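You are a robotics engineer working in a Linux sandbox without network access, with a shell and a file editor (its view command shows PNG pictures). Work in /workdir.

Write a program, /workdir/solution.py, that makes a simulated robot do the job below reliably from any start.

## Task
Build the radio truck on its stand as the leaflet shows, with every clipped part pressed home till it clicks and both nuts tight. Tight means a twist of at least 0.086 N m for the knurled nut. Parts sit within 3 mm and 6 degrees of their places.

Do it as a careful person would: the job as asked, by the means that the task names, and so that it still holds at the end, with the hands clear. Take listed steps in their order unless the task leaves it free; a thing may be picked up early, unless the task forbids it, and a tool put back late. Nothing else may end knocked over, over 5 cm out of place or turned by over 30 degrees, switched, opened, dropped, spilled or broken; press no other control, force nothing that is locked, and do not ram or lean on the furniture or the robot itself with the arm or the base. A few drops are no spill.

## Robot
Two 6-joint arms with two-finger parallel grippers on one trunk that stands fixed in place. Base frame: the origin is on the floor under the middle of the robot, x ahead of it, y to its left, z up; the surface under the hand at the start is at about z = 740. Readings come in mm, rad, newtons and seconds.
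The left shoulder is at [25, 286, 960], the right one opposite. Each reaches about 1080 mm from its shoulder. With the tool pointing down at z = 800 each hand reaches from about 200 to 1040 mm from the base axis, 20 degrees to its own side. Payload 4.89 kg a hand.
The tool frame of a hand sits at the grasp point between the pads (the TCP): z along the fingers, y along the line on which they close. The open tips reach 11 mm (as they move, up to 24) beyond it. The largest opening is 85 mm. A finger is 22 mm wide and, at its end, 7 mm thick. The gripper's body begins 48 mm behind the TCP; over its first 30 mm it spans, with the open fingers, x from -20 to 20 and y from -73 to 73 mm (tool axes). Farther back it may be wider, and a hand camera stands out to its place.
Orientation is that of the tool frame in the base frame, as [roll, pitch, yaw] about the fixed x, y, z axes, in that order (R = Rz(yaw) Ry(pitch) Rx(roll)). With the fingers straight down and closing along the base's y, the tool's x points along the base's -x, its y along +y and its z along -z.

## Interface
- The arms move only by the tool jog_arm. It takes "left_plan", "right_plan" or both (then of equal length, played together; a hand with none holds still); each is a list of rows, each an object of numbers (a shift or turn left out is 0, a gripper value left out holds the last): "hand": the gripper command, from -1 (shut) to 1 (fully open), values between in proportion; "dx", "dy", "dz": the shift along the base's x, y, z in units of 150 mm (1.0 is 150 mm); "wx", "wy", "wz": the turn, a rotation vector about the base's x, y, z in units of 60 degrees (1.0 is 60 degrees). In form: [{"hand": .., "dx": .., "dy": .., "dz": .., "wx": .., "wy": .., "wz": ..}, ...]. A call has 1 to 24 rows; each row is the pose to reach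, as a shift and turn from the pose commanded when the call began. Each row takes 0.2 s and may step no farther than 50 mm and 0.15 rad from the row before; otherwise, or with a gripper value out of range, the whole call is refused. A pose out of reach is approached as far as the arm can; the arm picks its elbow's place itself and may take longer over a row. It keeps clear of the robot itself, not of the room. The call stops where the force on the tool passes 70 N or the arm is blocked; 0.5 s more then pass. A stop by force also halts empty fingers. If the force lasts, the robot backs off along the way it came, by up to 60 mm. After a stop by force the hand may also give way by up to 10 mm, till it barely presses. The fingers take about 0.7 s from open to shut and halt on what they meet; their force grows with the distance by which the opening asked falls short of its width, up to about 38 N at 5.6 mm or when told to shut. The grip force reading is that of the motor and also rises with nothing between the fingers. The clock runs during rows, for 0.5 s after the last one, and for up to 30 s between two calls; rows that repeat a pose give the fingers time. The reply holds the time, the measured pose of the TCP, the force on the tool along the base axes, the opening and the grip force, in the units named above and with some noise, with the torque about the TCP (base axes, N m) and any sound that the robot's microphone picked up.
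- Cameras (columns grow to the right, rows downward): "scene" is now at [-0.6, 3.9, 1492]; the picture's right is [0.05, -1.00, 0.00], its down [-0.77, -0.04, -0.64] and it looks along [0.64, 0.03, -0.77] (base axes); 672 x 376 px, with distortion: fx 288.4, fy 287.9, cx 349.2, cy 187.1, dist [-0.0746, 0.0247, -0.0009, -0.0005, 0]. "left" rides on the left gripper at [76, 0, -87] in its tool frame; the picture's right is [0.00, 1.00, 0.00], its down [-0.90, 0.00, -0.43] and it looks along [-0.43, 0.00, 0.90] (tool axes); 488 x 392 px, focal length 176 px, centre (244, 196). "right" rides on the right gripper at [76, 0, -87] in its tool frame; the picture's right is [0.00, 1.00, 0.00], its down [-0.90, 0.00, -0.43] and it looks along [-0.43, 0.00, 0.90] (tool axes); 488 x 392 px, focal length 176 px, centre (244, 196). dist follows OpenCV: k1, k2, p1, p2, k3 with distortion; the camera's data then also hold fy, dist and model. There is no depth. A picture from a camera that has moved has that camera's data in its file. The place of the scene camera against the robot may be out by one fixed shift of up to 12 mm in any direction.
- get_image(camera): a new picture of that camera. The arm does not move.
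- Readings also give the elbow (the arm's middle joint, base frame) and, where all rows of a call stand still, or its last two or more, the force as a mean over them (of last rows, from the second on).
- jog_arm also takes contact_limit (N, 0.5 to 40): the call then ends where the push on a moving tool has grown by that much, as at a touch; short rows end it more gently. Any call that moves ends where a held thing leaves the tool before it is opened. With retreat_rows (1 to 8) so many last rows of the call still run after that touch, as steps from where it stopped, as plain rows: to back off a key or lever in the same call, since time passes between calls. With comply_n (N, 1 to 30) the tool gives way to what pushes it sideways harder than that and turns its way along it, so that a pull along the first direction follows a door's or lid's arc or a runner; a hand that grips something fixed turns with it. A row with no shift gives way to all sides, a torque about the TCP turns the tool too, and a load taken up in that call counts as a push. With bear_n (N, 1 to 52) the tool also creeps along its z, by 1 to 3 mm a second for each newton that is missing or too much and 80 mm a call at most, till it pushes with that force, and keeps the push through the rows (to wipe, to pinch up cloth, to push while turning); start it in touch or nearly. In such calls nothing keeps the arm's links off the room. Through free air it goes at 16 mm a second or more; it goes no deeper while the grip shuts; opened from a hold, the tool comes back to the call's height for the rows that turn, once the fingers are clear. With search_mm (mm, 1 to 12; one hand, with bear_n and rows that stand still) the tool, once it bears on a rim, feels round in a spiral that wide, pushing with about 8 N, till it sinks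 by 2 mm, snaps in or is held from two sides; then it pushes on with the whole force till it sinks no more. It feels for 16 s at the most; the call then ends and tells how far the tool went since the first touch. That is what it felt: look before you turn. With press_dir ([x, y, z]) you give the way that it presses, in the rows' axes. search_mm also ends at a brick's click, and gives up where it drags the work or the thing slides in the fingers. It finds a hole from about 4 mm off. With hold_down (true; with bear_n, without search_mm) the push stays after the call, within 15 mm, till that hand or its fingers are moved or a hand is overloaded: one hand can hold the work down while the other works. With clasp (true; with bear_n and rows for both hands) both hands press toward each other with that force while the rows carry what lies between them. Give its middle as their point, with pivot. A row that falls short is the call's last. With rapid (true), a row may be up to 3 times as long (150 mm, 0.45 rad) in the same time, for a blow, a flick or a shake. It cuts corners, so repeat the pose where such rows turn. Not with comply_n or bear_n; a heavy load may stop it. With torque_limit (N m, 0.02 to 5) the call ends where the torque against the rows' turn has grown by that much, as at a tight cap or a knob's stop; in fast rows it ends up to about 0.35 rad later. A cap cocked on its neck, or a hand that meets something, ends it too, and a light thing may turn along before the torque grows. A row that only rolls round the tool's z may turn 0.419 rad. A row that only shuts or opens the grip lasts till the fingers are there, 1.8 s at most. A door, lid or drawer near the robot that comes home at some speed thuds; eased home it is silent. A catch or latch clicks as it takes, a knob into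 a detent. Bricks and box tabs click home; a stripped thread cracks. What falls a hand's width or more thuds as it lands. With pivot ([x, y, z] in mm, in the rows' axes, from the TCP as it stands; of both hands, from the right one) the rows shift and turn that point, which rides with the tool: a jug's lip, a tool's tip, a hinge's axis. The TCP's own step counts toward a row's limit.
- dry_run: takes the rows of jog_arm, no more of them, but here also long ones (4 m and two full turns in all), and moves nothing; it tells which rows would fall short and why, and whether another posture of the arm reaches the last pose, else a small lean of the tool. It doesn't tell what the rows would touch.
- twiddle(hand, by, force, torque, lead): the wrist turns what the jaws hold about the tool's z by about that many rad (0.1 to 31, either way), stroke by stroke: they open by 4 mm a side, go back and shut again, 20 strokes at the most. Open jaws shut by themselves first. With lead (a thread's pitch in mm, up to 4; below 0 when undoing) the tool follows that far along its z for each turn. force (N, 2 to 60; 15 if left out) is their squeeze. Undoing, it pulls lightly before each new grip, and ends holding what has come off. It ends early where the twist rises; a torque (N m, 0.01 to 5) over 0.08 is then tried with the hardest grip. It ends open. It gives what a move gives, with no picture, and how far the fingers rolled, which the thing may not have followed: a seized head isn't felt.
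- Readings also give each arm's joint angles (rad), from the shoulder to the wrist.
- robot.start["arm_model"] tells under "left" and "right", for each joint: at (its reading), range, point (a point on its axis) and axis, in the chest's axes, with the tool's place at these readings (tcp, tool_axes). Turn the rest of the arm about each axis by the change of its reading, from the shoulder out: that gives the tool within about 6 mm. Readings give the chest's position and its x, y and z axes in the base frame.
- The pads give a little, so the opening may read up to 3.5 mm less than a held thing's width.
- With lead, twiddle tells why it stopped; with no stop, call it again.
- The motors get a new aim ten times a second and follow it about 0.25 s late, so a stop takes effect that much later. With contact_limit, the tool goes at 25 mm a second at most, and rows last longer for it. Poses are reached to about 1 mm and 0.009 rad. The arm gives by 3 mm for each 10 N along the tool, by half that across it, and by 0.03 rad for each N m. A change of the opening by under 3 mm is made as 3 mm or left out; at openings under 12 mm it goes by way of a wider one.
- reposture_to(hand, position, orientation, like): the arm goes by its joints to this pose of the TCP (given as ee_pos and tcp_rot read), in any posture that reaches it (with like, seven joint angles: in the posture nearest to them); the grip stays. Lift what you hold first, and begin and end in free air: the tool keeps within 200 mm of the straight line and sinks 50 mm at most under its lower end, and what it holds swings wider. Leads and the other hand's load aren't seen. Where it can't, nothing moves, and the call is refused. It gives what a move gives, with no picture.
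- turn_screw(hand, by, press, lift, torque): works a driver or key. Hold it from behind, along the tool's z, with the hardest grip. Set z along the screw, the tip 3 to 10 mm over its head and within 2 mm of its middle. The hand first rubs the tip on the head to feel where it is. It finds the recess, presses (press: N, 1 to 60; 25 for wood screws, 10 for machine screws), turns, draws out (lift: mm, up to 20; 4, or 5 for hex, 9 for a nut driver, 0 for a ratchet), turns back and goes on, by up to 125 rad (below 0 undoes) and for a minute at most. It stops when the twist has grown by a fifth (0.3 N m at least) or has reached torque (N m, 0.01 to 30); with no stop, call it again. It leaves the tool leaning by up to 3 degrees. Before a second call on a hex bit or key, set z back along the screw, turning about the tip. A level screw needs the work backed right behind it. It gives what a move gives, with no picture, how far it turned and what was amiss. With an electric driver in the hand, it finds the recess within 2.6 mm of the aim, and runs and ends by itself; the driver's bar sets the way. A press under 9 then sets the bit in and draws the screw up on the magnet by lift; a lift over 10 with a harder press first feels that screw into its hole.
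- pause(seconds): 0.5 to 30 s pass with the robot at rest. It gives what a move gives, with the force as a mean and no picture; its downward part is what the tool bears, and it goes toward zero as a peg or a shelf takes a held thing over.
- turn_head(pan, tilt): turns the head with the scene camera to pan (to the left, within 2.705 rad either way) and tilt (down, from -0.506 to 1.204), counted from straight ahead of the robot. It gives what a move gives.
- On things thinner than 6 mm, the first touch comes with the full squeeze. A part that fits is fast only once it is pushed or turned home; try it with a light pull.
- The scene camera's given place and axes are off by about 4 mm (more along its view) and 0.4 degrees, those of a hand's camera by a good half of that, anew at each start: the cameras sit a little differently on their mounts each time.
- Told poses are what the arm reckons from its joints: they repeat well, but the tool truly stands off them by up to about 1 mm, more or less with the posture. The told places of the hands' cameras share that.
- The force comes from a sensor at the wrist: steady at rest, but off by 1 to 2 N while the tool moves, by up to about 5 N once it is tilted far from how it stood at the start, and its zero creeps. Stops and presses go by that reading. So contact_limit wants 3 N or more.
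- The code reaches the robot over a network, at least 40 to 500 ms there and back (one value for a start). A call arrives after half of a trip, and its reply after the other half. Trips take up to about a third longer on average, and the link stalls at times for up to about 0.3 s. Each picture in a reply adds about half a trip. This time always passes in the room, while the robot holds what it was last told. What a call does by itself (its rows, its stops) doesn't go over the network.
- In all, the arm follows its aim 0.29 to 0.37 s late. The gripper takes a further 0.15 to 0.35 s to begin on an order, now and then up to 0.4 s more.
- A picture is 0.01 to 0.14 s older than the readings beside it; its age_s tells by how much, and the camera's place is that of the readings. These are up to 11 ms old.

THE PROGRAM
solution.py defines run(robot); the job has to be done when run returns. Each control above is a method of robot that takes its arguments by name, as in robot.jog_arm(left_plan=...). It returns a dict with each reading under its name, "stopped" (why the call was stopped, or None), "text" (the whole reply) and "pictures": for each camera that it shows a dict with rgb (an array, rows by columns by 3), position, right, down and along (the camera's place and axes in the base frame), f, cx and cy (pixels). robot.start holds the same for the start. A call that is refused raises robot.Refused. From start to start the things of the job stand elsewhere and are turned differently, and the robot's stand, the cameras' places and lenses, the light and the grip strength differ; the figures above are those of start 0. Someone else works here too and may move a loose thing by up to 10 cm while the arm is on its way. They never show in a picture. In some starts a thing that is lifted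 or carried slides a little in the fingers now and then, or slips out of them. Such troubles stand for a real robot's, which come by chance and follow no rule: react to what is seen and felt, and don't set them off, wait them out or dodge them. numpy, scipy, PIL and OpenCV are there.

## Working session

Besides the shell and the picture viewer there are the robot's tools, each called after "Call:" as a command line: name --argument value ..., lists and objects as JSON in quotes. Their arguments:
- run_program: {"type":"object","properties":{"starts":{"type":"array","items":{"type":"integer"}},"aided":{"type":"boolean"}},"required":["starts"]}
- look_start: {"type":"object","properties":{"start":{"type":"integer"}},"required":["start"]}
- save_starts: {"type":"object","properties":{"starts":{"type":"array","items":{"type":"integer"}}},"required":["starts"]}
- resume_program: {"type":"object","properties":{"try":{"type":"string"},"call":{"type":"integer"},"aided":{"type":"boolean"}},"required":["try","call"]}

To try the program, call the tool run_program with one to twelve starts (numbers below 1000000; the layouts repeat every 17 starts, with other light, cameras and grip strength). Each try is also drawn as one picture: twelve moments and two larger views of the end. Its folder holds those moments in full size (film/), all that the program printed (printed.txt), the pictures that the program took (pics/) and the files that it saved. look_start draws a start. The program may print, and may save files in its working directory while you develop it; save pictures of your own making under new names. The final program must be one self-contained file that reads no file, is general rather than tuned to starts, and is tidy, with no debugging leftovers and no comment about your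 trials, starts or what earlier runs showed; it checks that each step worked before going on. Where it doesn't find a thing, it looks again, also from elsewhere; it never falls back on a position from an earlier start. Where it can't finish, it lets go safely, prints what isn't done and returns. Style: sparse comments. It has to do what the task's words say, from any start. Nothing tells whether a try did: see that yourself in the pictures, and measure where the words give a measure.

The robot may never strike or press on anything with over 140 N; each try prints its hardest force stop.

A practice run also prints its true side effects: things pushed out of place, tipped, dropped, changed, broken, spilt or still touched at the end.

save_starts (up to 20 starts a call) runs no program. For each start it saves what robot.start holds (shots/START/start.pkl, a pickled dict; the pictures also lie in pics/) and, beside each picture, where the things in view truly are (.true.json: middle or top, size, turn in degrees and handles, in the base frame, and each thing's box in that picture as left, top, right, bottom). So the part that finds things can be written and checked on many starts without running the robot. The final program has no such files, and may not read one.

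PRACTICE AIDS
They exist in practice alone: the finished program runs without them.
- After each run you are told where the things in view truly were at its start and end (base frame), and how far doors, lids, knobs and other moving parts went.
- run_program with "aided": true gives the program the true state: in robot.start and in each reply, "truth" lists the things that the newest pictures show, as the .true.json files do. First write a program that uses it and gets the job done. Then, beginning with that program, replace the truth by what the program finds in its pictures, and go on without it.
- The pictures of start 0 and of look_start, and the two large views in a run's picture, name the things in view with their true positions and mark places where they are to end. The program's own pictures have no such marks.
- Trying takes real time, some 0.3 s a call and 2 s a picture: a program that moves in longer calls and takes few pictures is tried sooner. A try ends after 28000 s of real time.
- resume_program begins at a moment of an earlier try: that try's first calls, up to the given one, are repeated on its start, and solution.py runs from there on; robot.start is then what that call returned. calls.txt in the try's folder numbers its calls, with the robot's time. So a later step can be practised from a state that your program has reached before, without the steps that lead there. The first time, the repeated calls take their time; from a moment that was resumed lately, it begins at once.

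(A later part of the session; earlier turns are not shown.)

```bash
cd /workdir; cat src/g_find.py src/i_look.py
```

```text
# ---------------------------------------------------------------- finding the loose parts

CUBE = Rotation.create_group('O').as_matrix()
SLANTS = [unit(np.array(v, float)) for v in itertools.product((-1, 0, 1), repeat=3) if any(v)]
Finding = collections.namedtuple('Finding', 'place support length match merit')


def normalised(kind, place):
    """Of the poses in which a part looks the same, the most upright."""
    if kind in ('motor', 'geared axle', 'plain axle') and angle(abs(place[:3, 1]), EZ) > 5:
        x = unit(np.cross(place[:3, 1], EZ))
        return pose(place[:3, 3], np.c_[x, place[:3, 1], np.cross(x, place[:3, 1])])
    return max(place @ KINDS[kind].turns, key=lambda same: round(same[2, 2], 3))


def find_leaflet(scene, views):
    near = [view for x in (-210, 210) for view in nearest_views(views, apply(scene.room, np.array([x, 190, TABLE])), 3)]
    fits = [refine(LEAFLET, scene.room @ shift(x, y), near, (15, 15, 0.3, 0.001, 0.001, 0.02), (6, 5, 4, 3, 2)) for x in range(-48, 49, 12) for y in (185, 197)]
    best = max(fits, key=lambda fit: fit.support)
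    if best.support > 0.55:
        foot = apply(inverse(scene.room) @ best.place, np.array([(-214.0, -6, 0), (214, -6, 0)]))
        scene.walls = room_solid(foot[:, 0], foot[:, 1].min())
    note('leaflet', fmt(inverse(scene.room) @ best.place), best.support)


def bench_grid(scene, extent):
    """Points over the bench, and which of them a loose part may cover. The extent goes from 0 to 2."""
    local = np.stack(np.meshgrid(np.arange(-592.0, (480, 480, 700)[extent], 3), np.arange((-285.0, -345, -385)[extent], 340, 3), [TABLE + 8.0]), -1)[:, :, 0]
    flat = local.reshape(-1, 3)
    allowed = (scene.walls.depth(flat) > 0) & (NEIGHBOURS.depth(flat) > 0)
    return apply(scene.room, local), allowed.reshape(local.shape[:2])


def candidates(kind, count, scene, views, extent, known):
    """Places where a part of this kind may lie, likeliest first; those known from before count double."""
    solid, found = SOLIDS[kind], []
    grid, allowed = bench_grid(scene, extent)
    grounds = [(scene.floor, allowed & (abs(apply(inverse(scene.board), grid)[..., :2]) > (138, 34)).any(-1), 1)]
    if kind in scene.fallen:
        grounds.append((scene.deck(), scene.over_truck(grid), 2.5))
    for (floor, where, lean), (colour, side) in itertools.product(grounds, zip(KINDS[kind].colours, np.sort(solid.high - solid.low)[::2])):
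        size = min(np.ptp(solid.skin[0][solid.skin[2] == colour], axis=0).min().clip(11), 30)
        grid[..., 2] = floor(grid) + min(side, 60) - min(size, side) / 2
        for point in blobs(colour, grid, views, size, count + 6, where):
            if near := nearest_views(views, point, 4):
                score, place = search(solid, colour, KINDS[kind].ups, point, near, floor, 3000 if kind == 'aerial' else 500, lean)[0]
                thing = Thing(kind, normalised(kind, place))
                found.append((score * (1 - 2 * agreement(solid, place, near)[1]) * 0.3 ** scene.doubts(thing) * (1 + any(thing.resembles(other) for other in known)), thing))
    distinct = []
    for merit, thing in sorted(found, key=lambda entry: -entry[0]):
        if merit > 0 and scene.walls.depth(apply(inverse(scene.room), thing.middle[None] + 10 * EZ))[0] > 0 and all(np.linalg.norm(thing.middle - other.middle) > solid.radius for other in distinct):
            distinct.append(thing)
    return distinct


def take_stock(scene, views, extent):
    """Finds the parts that are not yet fitted, large ones first, so that small ones are not mistaken for pieces of them."""
    wanted, known = scene.wanted(), scene.loose
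    standing = Thing('aerial', scene.board @ AERIAL_HOLDER)
    seen = refine(standing.solid, standing.place, nearest_views(views, standing.middle, 5), (2, 2, 1, 0.02, 0.02, 0.01), (3, 2, 1.5))
    note('standing aerial', round(seen.support, 2))
    scene.loose = [standing] if wanted['aerial'] and seen.support > 0.3 + 0.1 * scene.doubts(standing) else []
    wanted['aerial'] -= len(scene.loose)
    for view in views:
        for solid, place in scene.built() + [(thing.solid, thing.place) for thing in scene.loose]:
            view.explain(solid, place)
    for kind in KINDS:
        for thing in candidates(kind, wanted[kind], scene, views, extent, known)[:wanted[kind]] if wanted[kind] else ():
            scene.loose.append(thing)
            for view in views:
                view.explain(thing.solid, thing.place)


def laid_flat(thing, scene):
    """The pose with a face or a round side on the floor, if the thing is close to that."""
    solid, place = thing.solid, thing.place
    sides = np.vstack([np.eye(3), -np.eye(3)]) @ place[:3, :3].T
    if thing.kind in ('nut', 'stopper'):
        sides = np.vstack([sides[2::3], unit(EZ - place[2, 2] * place[:3, 2])])
    up = sides[sides[:, 2].argmax()]
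    flat = pose(thing.middle, swing(up, EZ) @ place[:3, :3]) @ pose(-solid.middle)
    drop = apply(flat, solid.corners)[:, 2].min() - scene.floor(thing.middle)
    return shift(z=-drop) @ flat if angle(up, EZ) < 5 + 200 / solid.radius and abs(drop) < 5 else None


def rested(thing, scene, views, screens):
    """The pose refined by its edges, and whether the part lies flat, which is then a further hint."""
    solid = thing.solid
    free = refine(solid, thing.place, views, (4, 4, 4, 0.15, 0.15, 0.3), screens=screens)
    for place in (free.place, thing.place):
        flat = laid_flat(Thing(thing.kind, normalised(thing.kind, place)), scene)
        if flat is not None:
            level = refine(solid, flat, views, (4, 4, 0.4, 0.002, 0.002, 0.3), screens=screens)
            if level.support > free.support - 0.02 - 1 / solid.radius:
                return level, True
    return free._replace(place=normalised(thing.kind, free.place)), False


def look_alikes(solid, place):
    """The poses in which the solid fills about the same box."""
    size = solid.high - solid.low
    return [place @ pose(solid.middle, axes) @ pose(-solid.middle) for axes in CUBE if abs(abs(axes) @ size - size).max() < 3.3]


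def alike(kind, first, second):
    middle = SOLIDS[kind].middle
    nearest = np.einsum('ij,hij->h', first[:3, :3], (second @ KINDS[kind].turns)[:, :3, :3]).max()
    return nearest > 1 + 2 * np.cos(0.2) and np.linalg.norm(apply(first, middle) - apply(second, middle)) < 2.5


def identify(thing, scene, views, instead=None):
    """Tells from close views which way up and round the part lies, or how one of another kind would lie in its place."""
    screens, floor = scene.round_about(thing), scene.deck() if scene.on_truck(thing) else scene.floor
    if instead:
        thing = Thing(instead, thing.place @ pose(thing.solid.middle - SOLIDS[instead].middle))
    solid, kind, tried, findings = thing.solid, KINDS[thing.kind], [], []

    def consider(places, anyway=False):
        for place in places:
            if anyway or not any(alike(thing.kind, place, other) for other in tried):
                fit, flat = rested(Thing(thing.kind, place), scene, views, screens)
                tried.extend([place, fit.place])
                match = np.subtract(*agreement(solid, fit.place, views))
                merit = 0.3 * match + 0.2 * holes_seen(solid, fit.place, views, 0.05 if thing.kind == 'receiver' else 0.15) + flat / solid.radius
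                findings.append(Finding(*fit, match, merit))
        length = np.mean([found.length for found in findings])
        return max(findings, key=lambda found: (found.support - 0.35) * found.length / length + found.merit)

    best = consider([thing.place])
    point = apply(thing.place, 20 * EZ) if thing.kind == 'aerial' else thing.middle
    for ups, tries, lean in ((kind.ups, 1000, 1), (SLANTS, 150, 2)):
        guesses = search(solid, kind.colours[0], ups, point, views, floor, tries, lean)
        best = consider([place for score, place in guesses[:5] if score > 0.7 * guesses[0][0]])
        best = consider(look_alikes(solid, best.place))
    for _ in range(6):
        best = consider([nudged(best.place, RANDOM.normal(size=6) * (1.2, 1.2, 1.2, 0.07, 0.07, 0.03))], True)
    return best


def convincing(thing, found, scene):
    """A place that stays the likeliest after more and more surveys is judged more leniently."""
    doubts = scene.doubts(thing)
    fitted = any(step.kind == thing.kind and distance(scene.truck @ step.seat, found.place) < 5 for step in scene.fitted)
    coloured = found.match > 0.15 - 0.07 * doubts or found.support > 0.6 or thing.kind == 'aerial'
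    return not fitted and coloured and found.support > 0.45 - 0.04 * doubts - 0.25 * max(0, found.match - 0.4)


def outdone(thing, found, scene, views):
    """Whether a part of another kind, as large or larger and of the same colour, fits the views of this place better."""
    middle = apply(found.place, thing.solid.middle)[None]
    for kind in scene.wanted() if found.support < 0.7 else ():
        if kind not in (thing.kind, 'aerial') and KINDS[kind].colours == KINDS[thing.kind].colours and 0.9 * thing.solid.radius < SOLIDS[kind].radius:
            rival = identify(thing, scene, views, kind)
            note('rival', kind, f's{rival.support:.2f} m{rival.match:.2f} l{rival.length:.0f}', round(SOLIDS[kind].depth(apply(inverse(rival.place), middle))[0], 1))
            if rival.support > found.support + 0.08 and rival.match > found.match - 0.1 and SOLIDS[kind].depth(apply(inverse(rival.place), middle))[0] < 2:
                return True
    return False


# ---------------------------------------------------------------- looking

MOST_SURVEYS = 16


class Looker:
    def __init__(self, robot):
        self.sounds = set()
        self.arms = [Arm(robot, 'left', self.sounds), Arm(robot, 'right', self.sounds)]
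        self.scene, self.surveys = None, 0

    def other(self, arm):
        return self.arms[arm is self.arms[0]]

    def park(self, arm):
        if distance(arm.aim, arm.parking) > 5:
            self.go(arm, arm.parking, WIDEST)

    def travel(self, arm, goal, opening=None):
        self.park(self.other(arm))
        self.go(arm, goal, opening, 2)

    def go(self, arm, goal, opening=None, rest=0):
        if opening is not None and abs(opening - arm.opening) > 3:
            if lift := next((lift for lift in range(0, 150, 15) if fingers_free(shift(z=lift) @ arm.aim, self.scene.obstacles())), 0):
                arm.rise(lift)
            arm.grip(opening)
        way = next(filter(arm.can_follow, itertools.islice(ways(arm, self.scene, goal), 12)), None)
        if way is None or arm.follow(way, opening, rest) or distance(arm.tool, goal) > 40:
            arm.balked.append(goal)
            raise Trouble(f'the {arm.name} arm has no clear way' if way is None else f'the {arm.name} arm was stopped on its way')

    def can_stand(self, arm, tool):
        return not arm.shuns(tool) and fingers_free(tool, self.scene.obstacles()) and arm_clearance(arm, tool, self.scene) > 5

    def look_from(self, arm, tool):
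        self.travel(arm, tool, WIDEST)
        return arm.look()

    def tour(self, arm, stations):
        """A view from the first pose of each station at which the arm can stand."""
        tools = [next((tool for tool in station if self.can_stand(arm, tool)), None) for station in stations]
        return [self.look_from(arm, tool) for tool in tools if tool is not None]

    def find_truck(self):
        chassis = SOLIDS['chassis']
        table = 740.0
        grid = np.stack(np.meshgrid(np.arange(300, 950, 3.0), np.arange(-450, 450, 3.0), [table - TABLE]), -1)[:, :, 0]
        for x, y in ((480, 200), (400, 170), (560, 260)):
            for arm in self.arms:
                arm.move(at_height(arm.aim, table + 310), WIDEST)
                arm.move(upright((x, y * arm.side, table + 310)), rest=1)
            views = [arm.look() for arm in self.arms]
            places = [search(chassis, GREY, [EZ], point, views, lambda _: table - TABLE + chassis.low[2], 2000, 0)[0][1]
                      for point in blobs(GREY, grid, views, 60, 5)]
            scores = [np.subtract(*agreement(chassis, place, views)) for place in places]
            if max(scores, default=0) > 0.5:
                place = places[np.argmax(scores)]
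                return place if place[0, 1] > 0 else place @ turn(EZ, 180)
        raise Trouble('the chassis is not to be seen')

    def round_truck(self, arm):
        stations = ((-140, 20, 180), (-85, 28, 165), (-30, 0, 260), (25, 15, 185), (80, 28, 165), (135, 0, 200))
        return self.tour(arm, [[viewpoint(self.scene.truck[:3, 3], arm.side * (yaw - less * np.sign(yaw)), tilt, height + more)
                                for more in (0, 60) for less in (0, 15, 30)] for yaw, tilt, height in stations])

    def over_bench(self, arm, varied, wide):
        stations = []
        for row, y in enumerate((-245, -95, 55, 205)[1 - wide:]):
            for x in (90, 245, 400, 555)[:3 + wide][::1 - 2 * (row % 2)]:
                dx, dy, yaw = RANDOM.uniform(-50, 50, 3) * varied
                stations.append([pose(apply(self.scene.room, np.array([share * dx - arm.side * x, y + share * dy, height]))) @
                                 turn(EX, lean * arm.side) @ turn(EZ, share * yaw) @ DOWN
                                 for height in (165, 210) for share in (1, 0) for lean in (0, 10, 20)])
        return self.tour(arm, stations)

    def calibrate(self, arm, views):
        """Views of the chassis from all round place both it and the camera on its mount."""
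        def best_of(guesses, reaches):
            fits = []
            for place, mount in guesses:
                arm.mount[:] = (*mount, 0, 0, 0)
                place = pose((*place[:2, 3], self.scene.table - TABLE), levelled(place)[:3, :3])
                fit = refine(SOLIDS['chassis'], place, views, (9, 9, 0.7, 0.001, 0.001, 0.1), reaches + (4, 3, 3, 2, 2, 2, 1.5), calibrate=True)
                fits.append((fit, arm.mount.copy()))
            return max(fits, key=lambda entry: entry[0].support)

        rough, mount = best_of([(self.scene.truck @ turn(EZ, yaw), (0, 0, z)) for yaw in (0, -2.5, 2.5) for z in (0, -6, 6)], (9, 9, 7, 6, 5))
        rough, mount = best_of([(rough.place @ turn(EZ, yaw), mount[:3]) for yaw in (0, 180)], (7, 5))
        best, arm.mount[:] = best_of([(rough.place, mount[:3] + change) for change in itertools.product((0, -2.5, 2.5), (0, -2.5, 2.5), (0, -4, 4))], (5,))
        self.scene.set_up(best.place)
        note('calibrated', arm.name, fmt(best.place), round(best.support, 2), arm.mount * [1, 1, 1, 57, 57, 57])

    def follow_truck(self, views):
        """Finds the truck again, should its stand have been shifted."""
        scene, assembly = self.scene, self.scene.assembly()
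        best = Fit(scene.truck, 0, 0)
        for x, y in sorted(itertools.product(range(-48, 49, 12), repeat=2), key=np.linalg.norm):
            if best.support < 0.42:
                fit = refine(assembly, scene.truck @ shift(x, y), views[::2], (9, 9, 0.3, 0.001, 0.001, 0.05), (9, 7, 5, 3, 2, 1.5))
                best = max(best, fit, key=lambda fit: fit.support)
        note('followed truck', difference(best.place, scene.truck) * [1, 1, 1, 57, 57, 57], round(best.support, 2))
        if best.support > 0.35:
            scene.truck = best.place
            scene.board = levelled(best.place) if distance(best.place, scene.board) > 3 else scene.board

    def survey(self, wide=False):
        scene, views, first = self.scene, [], not self.surveys
        if self.surveys > MOST_SURVEYS:
            raise Stuck('parts go missing again and again')
        for arm in self.arms[::-1]:
            near = self.round_truck(arm)
            if first:
                self.calibrate(arm, near)
            elif not views:
                self.follow_truck(near)
            views += near + self.over_bench(arm, not first, wide)
        if first:
            scene.room = scene.board = levelled(refine(FIXTURES, scene.board, views, (0.3, 0.3, 0.1, 0.001, 0.001, 0.01), screens=scene.built()).place)
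            find_leaflet(scene, views)
        take_stock(scene, views, 0 if first else 1 + wide)
        self.surveys, scene.stale = self.surveys + 1, False
        note('SURVEY', views[0].index, views[-1].index, [(t.kind, apply(inverse(self.scene.room), t.middle).round().astype(int).tolist()) for t in self.scene.loose])

    def viewpoints(self, arm, thing):
        """Up to three poses that show a thing from close by and from well apart."""
        yaws, tilts, asides, mores = np.array(list(itertools.product(range(-180, 180, 15), (22, 10, 0), (0, -15, 15, -30, 30), (0, 45, 90)))).T
        tools = [viewpoint(thing.middle, yaw, tilt, 135 + 0.6 * thing.solid.radius + more, aside) for yaw, tilt, aside, more in zip(yaws, tilts, asides, mores)]
        eyes = np.array([apply(tool, CAMERA[:3, 3]) for tool in tools])
        sights, screens = unit(eyes - thing.middle), self.scene.round_about(thing)
        costs = 0.5 * (22 - tilts) + 0.4 * abs(asides) + 0.4 * mores + 0.05 * abs(yaws + 20 * arm.side) + RANDOM.uniform(0, 3, len(tools))
        marks = apply(thing.place, thing.solid.skin[0][:40])

        @functools.cache
        def hindrance(index):
            if not self.can_stand(arm, tools[index]):
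                return np.inf
            hidden = [solid.cast(apply(inverse(place), eyes[index]), (marks - eyes[index]) @ place[:3, :3])[0] < 0.98 for solid, place in screens]
            return 60 * np.any(hidden, axis=0).mean()

        chosen, apart = [], np.full(len(tools), 60.0)
        for _ in range(3):
            possible = (index for index in np.argsort(costs - apart) if apart[index] > 15 and np.isfinite(hindrance(index)))
            best = min(itertools.islice(possible, 20), key=lambda index: costs[index] - apart[index] + hindrance(index), default=None)
            if best is not None:
                chosen.append(tools[best])
                apart = np.minimum(apart, np.degrees(np.arccos((sights @ sights[best]).clip(-1, 1))))
        chosen.sort(key=lambda tool: arm.solve(tool)[5])
        return chosen if arm.joints[5] < 0 else chosen[::-1]

    def close_views(self, thing):
        for arm in sorted(self.arms, key=lambda arm: arm.side * (self.scene.truck[1, 3] - thing.middle[1])):
            if len(tools := self.viewpoints(arm, thing)) > 1:
                return [self.look_from(arm, tool) for tool in tools]
        return []

    def examine(self, thing):
        """Tells whether the thing is there, and notes exactly how it and its close neighbours lie."""
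        scene = self.scene
        if not thing.examined:
            views = self.close_views(thing)
            found = views and identify(thing, scene, views)
            note('examine', thing.kind, [v.index for v in views], *([fmt(inverse(scene.room) @ found.place), f's{found.support:.2f} m{found.match:.2f}', 'moved', round(np.linalg.norm(thing.middle - Thing(thing.kind, found.place).middle), 1)] if found else []))
            if found and convincing(thing, found, scene) and not outdone(thing, found, scene, views):
                thing.move_to(found.place)
                thing.examined = True
                for other in scene.loose:
                    if not other.examined and gap(thing.solid, thing.place, other.solid, other.place, 45) < 45:
                        if convincing(other, found := identify(other, scene, views), scene):
                            other.move_to(found.place)
            else:
                scene.mistaken.append(thing)
                scene.loose.remove(thing)
        return thing.examined

    def locate(self, kind):
        for attempt in range(6):
            if attempt:
                self.survey(wide=attempt > 1)
            things = [thing for thing in self.scene.loose if thing.kind == kind]
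            if things and self.examine(best := max(things, key=lambda thing: round(uprightness(thing), 1) + 0.01 * thing.examined)):
                return best
        raise Stuck(f'the {kind} is not to be found')
```

```bash
cd /workdir; cat src/e_scene.py src/h_grasp.py
```

```text
# ---------------------------------------------------------------- what stands where, and the ways between

# The aerial stands loosely and may lean, so it is given so many mm more room than other things.
BERTH = 8.0


class Thing:
    def __init__(self, kind, place):
        self.kind, self.solid, self.place = kind, SOLIDS[kind], place
        self.turns, self.examined = KINDS[kind].turns, False
        self.bumps, self.misses, self.moves = [], 0, 0

    @property
    def middle(self):
        return apply(self.place, self.solid.middle)

    def resembles(self, other):
        return self.kind == other.kind and np.linalg.norm(self.middle - other.middle) < 12

    def move_to(self, place):
        """Of the poses that look like this one, takes that nearest to the last."""
        self.place = max(place @ KINDS[self.kind].turns, key=lambda same: (same[:3, :3] * self.place[:3, :3]).sum())


def uprightness(thing):
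    return (thing.place @ thing.turns)[:, 2, 2].max()


def levelled(place):
    return pose(place[:3, 3], swing(place[:3, 2], EZ) @ place[:3, :3])


class Scene:
    """The places of the room and of the stand's board are given by where the chassis belongs in them."""

    def __init__(self, truck):
        self.set_up(truck)
        self.walls = room_solid((-260, 260), 175)
        self.loose, self.fitted, self.mistaken, self.busy_hand = [], {}, [], []
        self.fallen, self.stale = set(), False

    def set_up(self, truck):
        self.truck, self.table = truck, truck[2, 3] + TABLE
        self.room = self.board = levelled(truck)

    def floor(self, points):
        local = (points[..., :2] - self.board[:2, 3]) @ self.board[:2, :2]
        return self.table + (BOARD_TOP - TABLE) * ((local > BOARD_SPAN[0]) & (local < BOARD_SPAN[1])).all(-1)

    def relief(self, obstacles, centre, reach=90):
        """The height of all that stands round a point, as a function of points."""
        steps = np.arange(-reach, reach + 0.1, 1.5)
        origins = np.stack(np.meshgrid(centre[0] + steps, centre[1] + steps, [self.table + 160], indexing='ij'), -1).reshape(-1, 3)
        tops = self.floor(origins)
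        for solid, place in obstacles:
            corners = apply(place, solid.corners)
            over = np.nonzero(((origins > corners.min(0)) & (origins < corners.max(0)))[:, :2].all(1))[0]
            depth, _ = solid.cast(apply(inverse(place), origins[over]), np.tile(-place[2, :3], (len(over), 1)))
            tops[over] = np.maximum(tops[over], origins[over, 2] - depth)

        def height(points):
            cells = ((points[..., :2] - origins[0, :2]) / 1.5 + 0.5).astype(int)
            inside = ((cells >= 0) & (cells < len(steps))).all(-1)
            return np.where(inside, tops[(cells[..., 0] * len(steps) + cells[..., 1]) * inside], self.table)

        return height

    def deck(self):
        """The floor for what has fallen onto the truck."""
        return self.relief(self.built() + [(FIXTURES, self.board)], self.truck[:3, 3], 240)

    def over_truck(self, points):
        return (abs(apply(inverse(self.board), points)[..., :2]) < (150, 66)).all(-1)

    def on_truck(self, thing):
        return self.over_truck(thing.middle) and apply(thing.place, thing.solid.corners)[:, 2].min() > self.floor(thing.middle) + 8

    def wanted(self):
        return collections.Counter(step.kind for step in STEPS if step not in self.fitted)

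    def built(self):
        """The truck so far; the places of fitted things count from the chassis."""
        return [(SOLIDS['chassis'], self.truck)] + [(thing.solid, self.truck @ thing.place) for thing in self.fitted.values()]

    def assembly(self):
        """The truck so far as one solid."""
        return Solid([(apply(inverse(self.truck) @ place, points), colour) for solid, place in self.built() for points, colour in solid.pieces], 3)

    def obstacles(self, without=None):
        fixed = [(self.walls, self.room), (NEIGHBOURS, self.room), (FIXTURES, self.board)]
        return fixed + self.built() + self.busy_hand + [(thing.solid, thing.place) for thing in self.loose if thing is not without]

    def doubts(self, thing):
        """How often such a thing has been looked for here in vain."""
        return sum(map(thing.resembles, self.mistaken))

    def round_about(self, thing):
        """What may hide a loose thing."""
        near = self.obstacles(thing)[2:]
        return [(solid, place) for solid, place in near if np.linalg.norm(apply(place, solid.middle) - thing.middle) < solid.radius + 90]


def top(solid, place):
    """No point of the solid lies higher than this."""
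    return place[2, :3] @ solid.middle + abs(place[2, :3]) @ (solid.high - solid.middle) + place[2, 3]


def clearance(solid, place, obstacles, within=15.0):
    lowest = apply(place, solid.corners)[:, 2].min()
    for other, other_place in obstacles:
        if top(other, other_place) > lowest - within:
            within = gap(solid, place, other, other_place, within)
            if within < 0:
                break
    return within


def aerials(obstacles):
    return [(solid, place) for solid, place in obstacles if solid is SOLIDS['aerial']]


def fingers_free(tool, obstacles):
    """Whether the hand stays well clear at any opening."""
    return all(clearance(gripper(opening), tool, obstacles) > 12 for opening in (85, 50, 15))


def arm_clearance(arm, tool, scene):
    """How far the forearm and wrist stay from everything and from the parked hand, beyond a margin; negative out of reach."""
    joints = arm.solve(tool)
    if joints is None:
        return -99.0
    _, _, elbow, wrist, knuckle, flange = arm.chain(joints)[1]
    outward, last = unit(wrist - knuckle), flange - 100 * tool[:3, 2]
    balls = np.vstack([np.linspace(elbow, wrist, 5), elbow + 60 * outward, wrist + 25 * outward,
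                       knuckle + 0.2 * (knuckle - last), last, last - 25 * tool[:3, 2], flange])
    tall = [(solid, place) for solid, place in scene.obstacles() if top(solid, place) > balls[:, 2].min() - 70]
    parked = arm.parking[:3, 3] * (1, -1, 1) + np.outer((20, 100, 180), EZ)
    return min([np.linalg.norm(balls[:, None] - parked, axis=2).min() - 110] + [solid.depth(apply(inverse(place), balls)).min() for solid, place in tall]) - 56


def at_height(tool, height):
    return shift(z=max(0.0, height - tool[2, 3])) @ tool


def routes(start, goal, table):
    """Corners to pass: first straight up, across and down, ever higher; then detours through the open middle."""
    for height in [0] + list(table + np.arange(110, 420, 40)):
        yield [at_height(start, height), at_height(goal, height)]
    for _ in range(60):
        first, last = (shift(z=RANDOM.uniform(0, 120)) @ tool for tool in (start, goal))
        near = (start, goal)[RANDOM.integers(2)]
        yield [first, pose((RANDOM.uniform(400, 650), near[1, 3] * RANDOM.uniform(0.3, 1), table + RANDOM.uniform(130, 330)), near[:3, :3]), last]


def ways(arm, scene, goal):
    """Lists of poses that lead to the goal and keep the arm, the hand and its load clear."""
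    carried = [(gripper(round(arm.opening)), np.eye(4))] + ([(arm.load.thing.solid, arm.load.held)] if arm.load else [])
    obstacles = scene.obstacles()

    def room_at(tool):
        return np.min([(clearance(solid, tool @ place, obstacles), clearance(solid, tool @ place, aerials(obstacles), 15 + BERTH))
                       for solid, place in carried], axis=0)

    def passable(tool, margin):
        aside = [np.linalg.norm(tool[:2, 3] - end[:2, 3]) for end, _, _ in ends]
        lowest = min(apply(tool @ place, solid.corners)[:, 2].min() for solid, place in carried)
        if min(aside) > 40 and lowest < scene.table + 82:
            return False
        needed = np.min([room - 0.5 + away * margin / 80 for (_, room, _), away in zip(ends, aside)], axis=0)
        return (room_at(tool) >= np.minimum(needed, margin)).all()

    ends = [(end, room_at(end), arm_clearance(arm, end, scene)) for end in (arm.aim, goal)]
    least = min(0, ends[0][2]) - 4
    for margin in np.array([(12, 12 + BERTH), (4, 4 + BERTH), (4, 4)]):
        for corners in routes(arm.aim, goal, scene.table):
            try:
                way = [p for a, b in itertools.pairwise([arm.aim] + corners + [goal]) if not np.allclose(a, b) for p in arm.line(a, b)]
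            except Trouble:
                continue
            between = [nudged(a, share * difference(b, a)) for a, b in itertools.pairwise([arm.aim] + way) for share in (1 / 3, 2 / 3, 1)]
            if all(passable(tool, margin) for tool in between) and all(arm_clearance(arm, tool, scene) > least for tool in way):
                yield way or [goal]


# ---------------------------------------------------------------- choosing a grasp

# The tool's pose counts from the part.
Grasp = collections.namedtuple('Grasp', 'tool width cost seats')
Plan = collections.namedtuple('Plan', 'arm grasp start end opening cost')
# How a part is let go: the most that the hand may lean against it at rest, the cost of each degree, and how far (mm) it may fall.
Manner = collections.namedtuple('Manner', 'most_lean lean_cost fall')
SEAT, SEAT_ASLANT, LAY, DROP, TUMBLE = Manner(26, 0.125, 0), Manner(56, 0.125, 0), Manner(72, 0.04, 5), Manner(72, 0.04, 20), Manner(170, 0.15, 20)
OFFSETS = list(itertools.product((0, 2, 4), np.arange(-7.5, 8, 2.5)))


def loosened(width, by=4.5):
    return min(max(width + by, 12.5), WIDEST)


@functools.cache
def grasps(kind):
    found = []
    for axis, width, point, depth, cost in KINDS[kind].pinches:
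        for side, degrees, (less, slide) in itertools.product(BOTH, np.arange(0, 360, 7.5), OFFSETS):
            along = rotation(np.radians(degrees) * axis) @ (EX if axis[2] else -EZ)
            axes = np.c_[np.cross(side * axis, along), side * axis, along]
            tool = pose(point + axes @ (slide, 0, depth - less - finger_tip(width)), axes)
            found.append(Grasp(tool, width, cost + 0.4 * less + 0.2 * abs(slide) + 0.02 * slide ** 2, not cost))
    return found


@functools.cache
def hold_cost(kind, index):
    """What speaks against a grasp by itself: pads that hardly meet the part, or a hand that meets it elsewhere."""
    tool, width = grasps(kind)[index][:2]
    pad = np.stack(np.meshgrid(np.arange(-10, 10.1), [width / 2 - 0.7], finger_tip(width) - np.arange(1, 30)), -1).reshape(-1, 3)
    area = min((SOLIDS[kind].depth(apply(tool, pad * (1, side, 1))) < 0).sum() for side in BOTH)
    return 30 / area if area >= 8 and gap(gripper(round(width + 3)), tool, SOLIDS[kind], np.eye(4)) > 0.5 else np.inf


@functools.cache
def hand_points(opening):
    hand = gripper(opening)
    return np.vstack([hand.probes[hand.probes[:, 2] > -12][::2], hand.corners[ConvexHull(hand.corners).vertices]])


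def above(height, tools, opening):
    """For many poses of the tool at once, how far the hand stays above a relief."""
    points = hand_points(round(opening)) @ tools[:, :3, :3].transpose(0, 2, 1) + tools[:, None, :3, 3]
    return (points[..., 2] - height(points)).min(1)


def reaches(arm, tool, scene, retreat):
    return not arm.shuns(tool) and all(arm_clearance(arm, pose(away) @ tool, scene) > 0 for away in (0 * EZ, 45 * retreat, 45 * retreat + 45 * EZ))


def stance_cost(arm, tool, width, opening, scene, obstacles, retreat):
    """What speaks against gripping here and leaving along the retreat; infinite where the hand does not fit."""
    room, berth = 5.0, 5 + BERTH
    for back, spread in ((0, opening), (0, width), (12, opening), (30, opening), (55, opening)):
        hand = gripper(round(spread)), pose(back * retreat) @ tool
        room, berth = clearance(*hand, obstacles, room), clearance(*hand, aerials(obstacles), berth)
        if room < 0.4:
            return np.inf
    cost = 2.5 / room + 0.5 * (5 + BERTH - berth)
    return cost + 0.1 * arm.solve(tool)[5] ** 2 if reaches(arm, tool, scene, retreat) else np.inf


def way_out(tool):
    """Straight up, unless one finger is under the part."""
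    return -tool[:3, 2] if abs(tool[2, 1]) > 0.3 else EZ


def propped(solid, end, grasp, manner):
    """A resting pose, tipped up on an edge so that the hand leans less, and that tip as a share of what would overturn the part."""
    along, corners, centre = (end @ grasp.tool)[:3, 2], apply(end, solid.corners), apply(end, solid.skin[0].mean(0))
    lowest, ahead, lean = corners[:, 2].min(), unit(along * (1, 1, 0)), angle(along, -EZ)
    footing = ((corners[corners[:, 2] < lowest + 0.5] - centre) @ ahead).max()
    overturn = max(1, np.degrees(np.arctan2(footing, centre[2] - lowest)))
    tip = max(0, min(lean - 35, 0.6 * overturn - 6, 350 / max(footing, 1)), (lean - 55) * (manner is TUMBLE))
    tipped = pose(centre) @ turn(np.cross(EZ, ahead), tip) @ pose(-centre) @ end
    return shift(z=lowest - apply(tipped, solid.corners)[:, 2].min()) @ tipped, tip / overturn


def best_end(arm, thing, grasp, scene, obstacles, ends, height, manner):
    """The cheapest of some end poses, and its cost."""
    risk, opening = 0, loosened(grasp.width)
    if manner.fall:
        ends, (risk, *_) = zip(*(propped(thing.solid, end, grasp, manner) for end in ends))
    tools = np.array(ends) @ grasp.tool
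    room = above(height, tools, opening)
    lifts = (1 - room).clip(0, manner.fall)
    costs = [(stance_cost(arm, shift(z=lift) @ tool, grasp.width, opening, scene, obstacles, way_out(tool)) + 0.4 * lift + RANDOM.uniform(0, manner.fall / 5),
              shift(z=lift) @ end) for end, tool, lift, free in zip(ends, tools, lifts, room + lifts > 0) if free and tool[2, 2] < -0.55]
    cost, end = min([(np.inf, None)] + costs, key=lambda entry: entry[0])
    return cost + 8 * np.clip(risk - 0.6, 0, 1), end


def plan_move(arms, scene, thing, ends, manner, skew=0):
    """The best way to take a thing and to bring it to one of these poses at one place; None where there is none.

    With a skew, the hand leans toward the truck by so many degrees more than the thing, which follows as the jaws shut.
    """
    obstacles, kind = scene.obstacles(thing), thing.kind
    here, there = scene.relief(obstacles + thing.bumps, thing.middle), scene.relief(obstacles, apply(ends[0], thing.solid.middle))
    tools, widths, costs, seats = (np.array(column) for column in zip(*grasps(kind)))
    inward = turn(unit(np.cross(EZ, scene.truck[:3, 3] - thing.middle)), skew)
    starts = pose(thing.middle) @ inward @ pose(-thing.middle) @ thing.place @ thing.turns
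    first, last = (np.degrees(np.arccos((-places[:, 2, :3] @ tools[:, :3, 2].T).clip(-1, 1))) for places in (starts, ends[:1]))
    costs = np.where((first < 58) & (last < manner.most_lean) & (seats | (manner.fall > 0)), costs + (first / 25) ** 2 + manner.lean_cost * last, np.inf)
    order = np.argsort(costs, None)[:np.isfinite(costs).sum()]

    def options():
        for chunk in range(0, len(order), 400):
            which, index = np.unravel_index(order[chunk:chunk + 400], costs.shape)
            free = np.zeros(len(index), bool)
            for width in set(widths[index]):
                same = widths[index] == width
                free[same] = above(here, starts[which[same]] @ tools[index[same]], loosened(width, 7)) > 0.3
            yield from ((costs[i, j], i, j) for i, j in zip(which[free], index[free]) if np.isfinite(hold_cost(kind, j)))

    @functools.cache
    def within_reach(arm, which, index):
        tool = starts[which] @ tools[index]
        return reaches(arm, tool, scene, -tool[:3, 2])

    ending = functools.cache(lambda arm, index: best_end(arm, thing, grasps(kind)[index], scene, obstacles, ends, there, manner))
    best, weighed = Plan(None, None, None, None, None, np.inf), 0
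    for cost, which, index in options():
        if cost + 1.3 > best.cost or weighed > (150 if best.arm else 1000):
            break
        grasp = grasps(kind)[index]
        tool = starts[which] @ grasp.tool
        for arm in arms:
            total = cost + hold_cost(kind, index) + max(0, arm.side * (scene.truck[1, 3] - thing.middle[1])) / 100
            if total + 1 < best.cost and within_reach(arm, which, index - index % len(OFFSETS) + len(OFFSETS) // 2):
                weighed += 1
                for opening, price in ((loosened(grasp.width, 14), 0), (loosened(grasp.width, 7), 1.5)):
                    if total + price + 1 < best.cost and gap(gripper(round(opening)), tool, thing.solid, thing.place) > 1:
                        taking = total + price + stance_cost(arm, tool, grasp.width, opening, scene, obstacles + thing.bumps, -tool[:3, 2])
                        if taking + 0.5 < best.cost:
                            leaving, end = ending(arm, index)
                            best = min(best, Plan(arm, grasp, starts[which], end, opening, taking + leaving), key=lambda plan: plan.cost)
    return best if best.arm else None


def seatings(step, scene):
    """The poses in which a part is in its seat."""
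    same = [same for same in KINDS[step.kind].turns if same[2, 2] > 0.999]
    return scene.truck @ step.seat @ np.array(same[::1 + len(same) // 24])


def free_spots(scene, thing, up):
    """Open places on level ground, best first: for each, the poses there in which the thing has this side up."""
    corner, cell = np.array([-540, -270]), 3
    free = np.zeros((150, 340), np.uint8)
    free[1:-1, 1:-1] = 1
    cv2.rectangle(free, *((BOARD_SPAN - corner) // cell).tolist(), 0)
    outlines = [points for points, _ in FIXTURES.pieces[1:] + [box(165, 85, 1, ANY)]]
    outlines += [apply(inverse(scene.board) @ other.place, other.solid.corners) for other in scene.loose if other is not thing]
    for points in outlines:
        cv2.fillConvexPoly(free, cv2.convexHull(((points[:, :2] - corner) / cell).astype(np.int32)), 0)
    room = cv2.distanceTransform(free, cv2.DIST_L2, 5) * cell
    spots = np.stack(np.meshgrid(np.arange(-480, 430, 12), np.arange(-210, 150, 12)), -1).reshape(-1, 2)
    lying = np.array([turn(EZ, yaw) @ pose(axes=swing(up, EZ)) @ pose(-thing.solid.middle) for yaw in range(0, 360, 30)])

    def room_at(points):
        cells = ((points - corner) / cell).astype(int).clip(0, np.array(free.shape[::-1]) - 1)
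        return room[cells[..., 1], cells[..., 0]]

    margins = np.array([room_at(spots[:, None] + apply(place, thing.solid.skin[0][:150])[:, :2]).min(1) for place in lying])
    away = np.linalg.norm(spots - apply(inverse(scene.board), thing.middle)[:2], axis=1)
    outlying = 0.05 * (abs(spots[:, 0]) - 330).clip(0) + 0.1 * (540 - scene.board[0, 3] - spots[:, 1]).clip(0)
    merits = np.where(margins.max(0) > 10, np.minimum(margins.max(0), 50) - 0.04 * away - outlying, -np.inf)
    while np.isfinite(merits.max()):
        best = merits.argmax()
        base = apply(scene.board, np.r_[spots[best], 0])
        base[2] = scene.floor(base) - apply(lying[0], thing.solid.corners)[:, 2].min()
        yield pose(base, scene.board[:3, :3]) @ lying[margins[:, best] > max(10, 0.5 * min(margins[:, best].max(), 50))]
        merits[np.linalg.norm(spots - spots[best], axis=1) < 120] = -np.inf


def plan_put_down(arms, scene, thing):
    """A way to lay a thing in the open, as nearly upright as it can be turned in one go.

    Where laying it down gets it no further, it is turned as far as the hand can lean and left to tip over.
    """
    now = uprightness(thing)
    ups = sorted((up for up in KINDS[thing.kind].ups if up[2] > now - 0.3), key=lambda up: (-round(up[2], 2), -up @ thing.place[2, :3]))
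    tries = [(up, LAY) for up in ups]
    if now < 0.9 and thing.kind != 'aerial':
        tries.insert(sum(up[2] > now + 0.2 for up in ups) if thing.moves % 3 == 2 else len(tries), (EZ, TUMBLE))
    for skew, (up, manner) in itertools.product((0, 14), tries):
        for ends in itertools.islice(free_spots(scene, thing, up), 2):
            if plan := plan_move(arms, scene, thing, ends, manner, skew):
                return plan
    return None


def in_the_way(step, scene):
    """The loose things that lie on the truck, or that a part which juts out over the chassis would cover or hem in."""
    solid, seat = SOLIDS[step.kind], scene.truck @ step.seat
    return [thing for thing in scene.loose if thing.kind != step.kind and (scene.on_truck(thing) or solid.high[1] > 36 and any(
        gap(thing.solid, shift(z=lift) @ thing.place, solid, seat, 30) < (28 if thing.solid.radius < 60 else 5) for lift in (0, 20, 40, 60)))]


def resting_place(arm, scene):
    """Where the thing in a hand can be laid down as it is held; None where there is no such place."""
    thing, held, width = arm.load
    thing.place, grasp = arm.aim @ held, Grasp(inverse(held), width, 0, False)
    obstacles = scene.obstacles()
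    ups = [min(KINDS[thing.kind].turns[:, :3, :3] @ up, key=grasp.tool[:3, 2].dot) for up in KINDS[thing.kind].ups]
    for manner, up in itertools.product((LAY, DROP), sorted(ups, key=grasp.tool[:3, 2].dot)):
        for ends in itertools.islice(free_spots(scene, thing, up), 4):
            _, end = best_end(arm, thing, grasp, scene, obstacles, ends, scene.relief(obstacles, apply(ends[0], thing.solid.middle)), manner)
            if end is not None:
                return end
    return None
```

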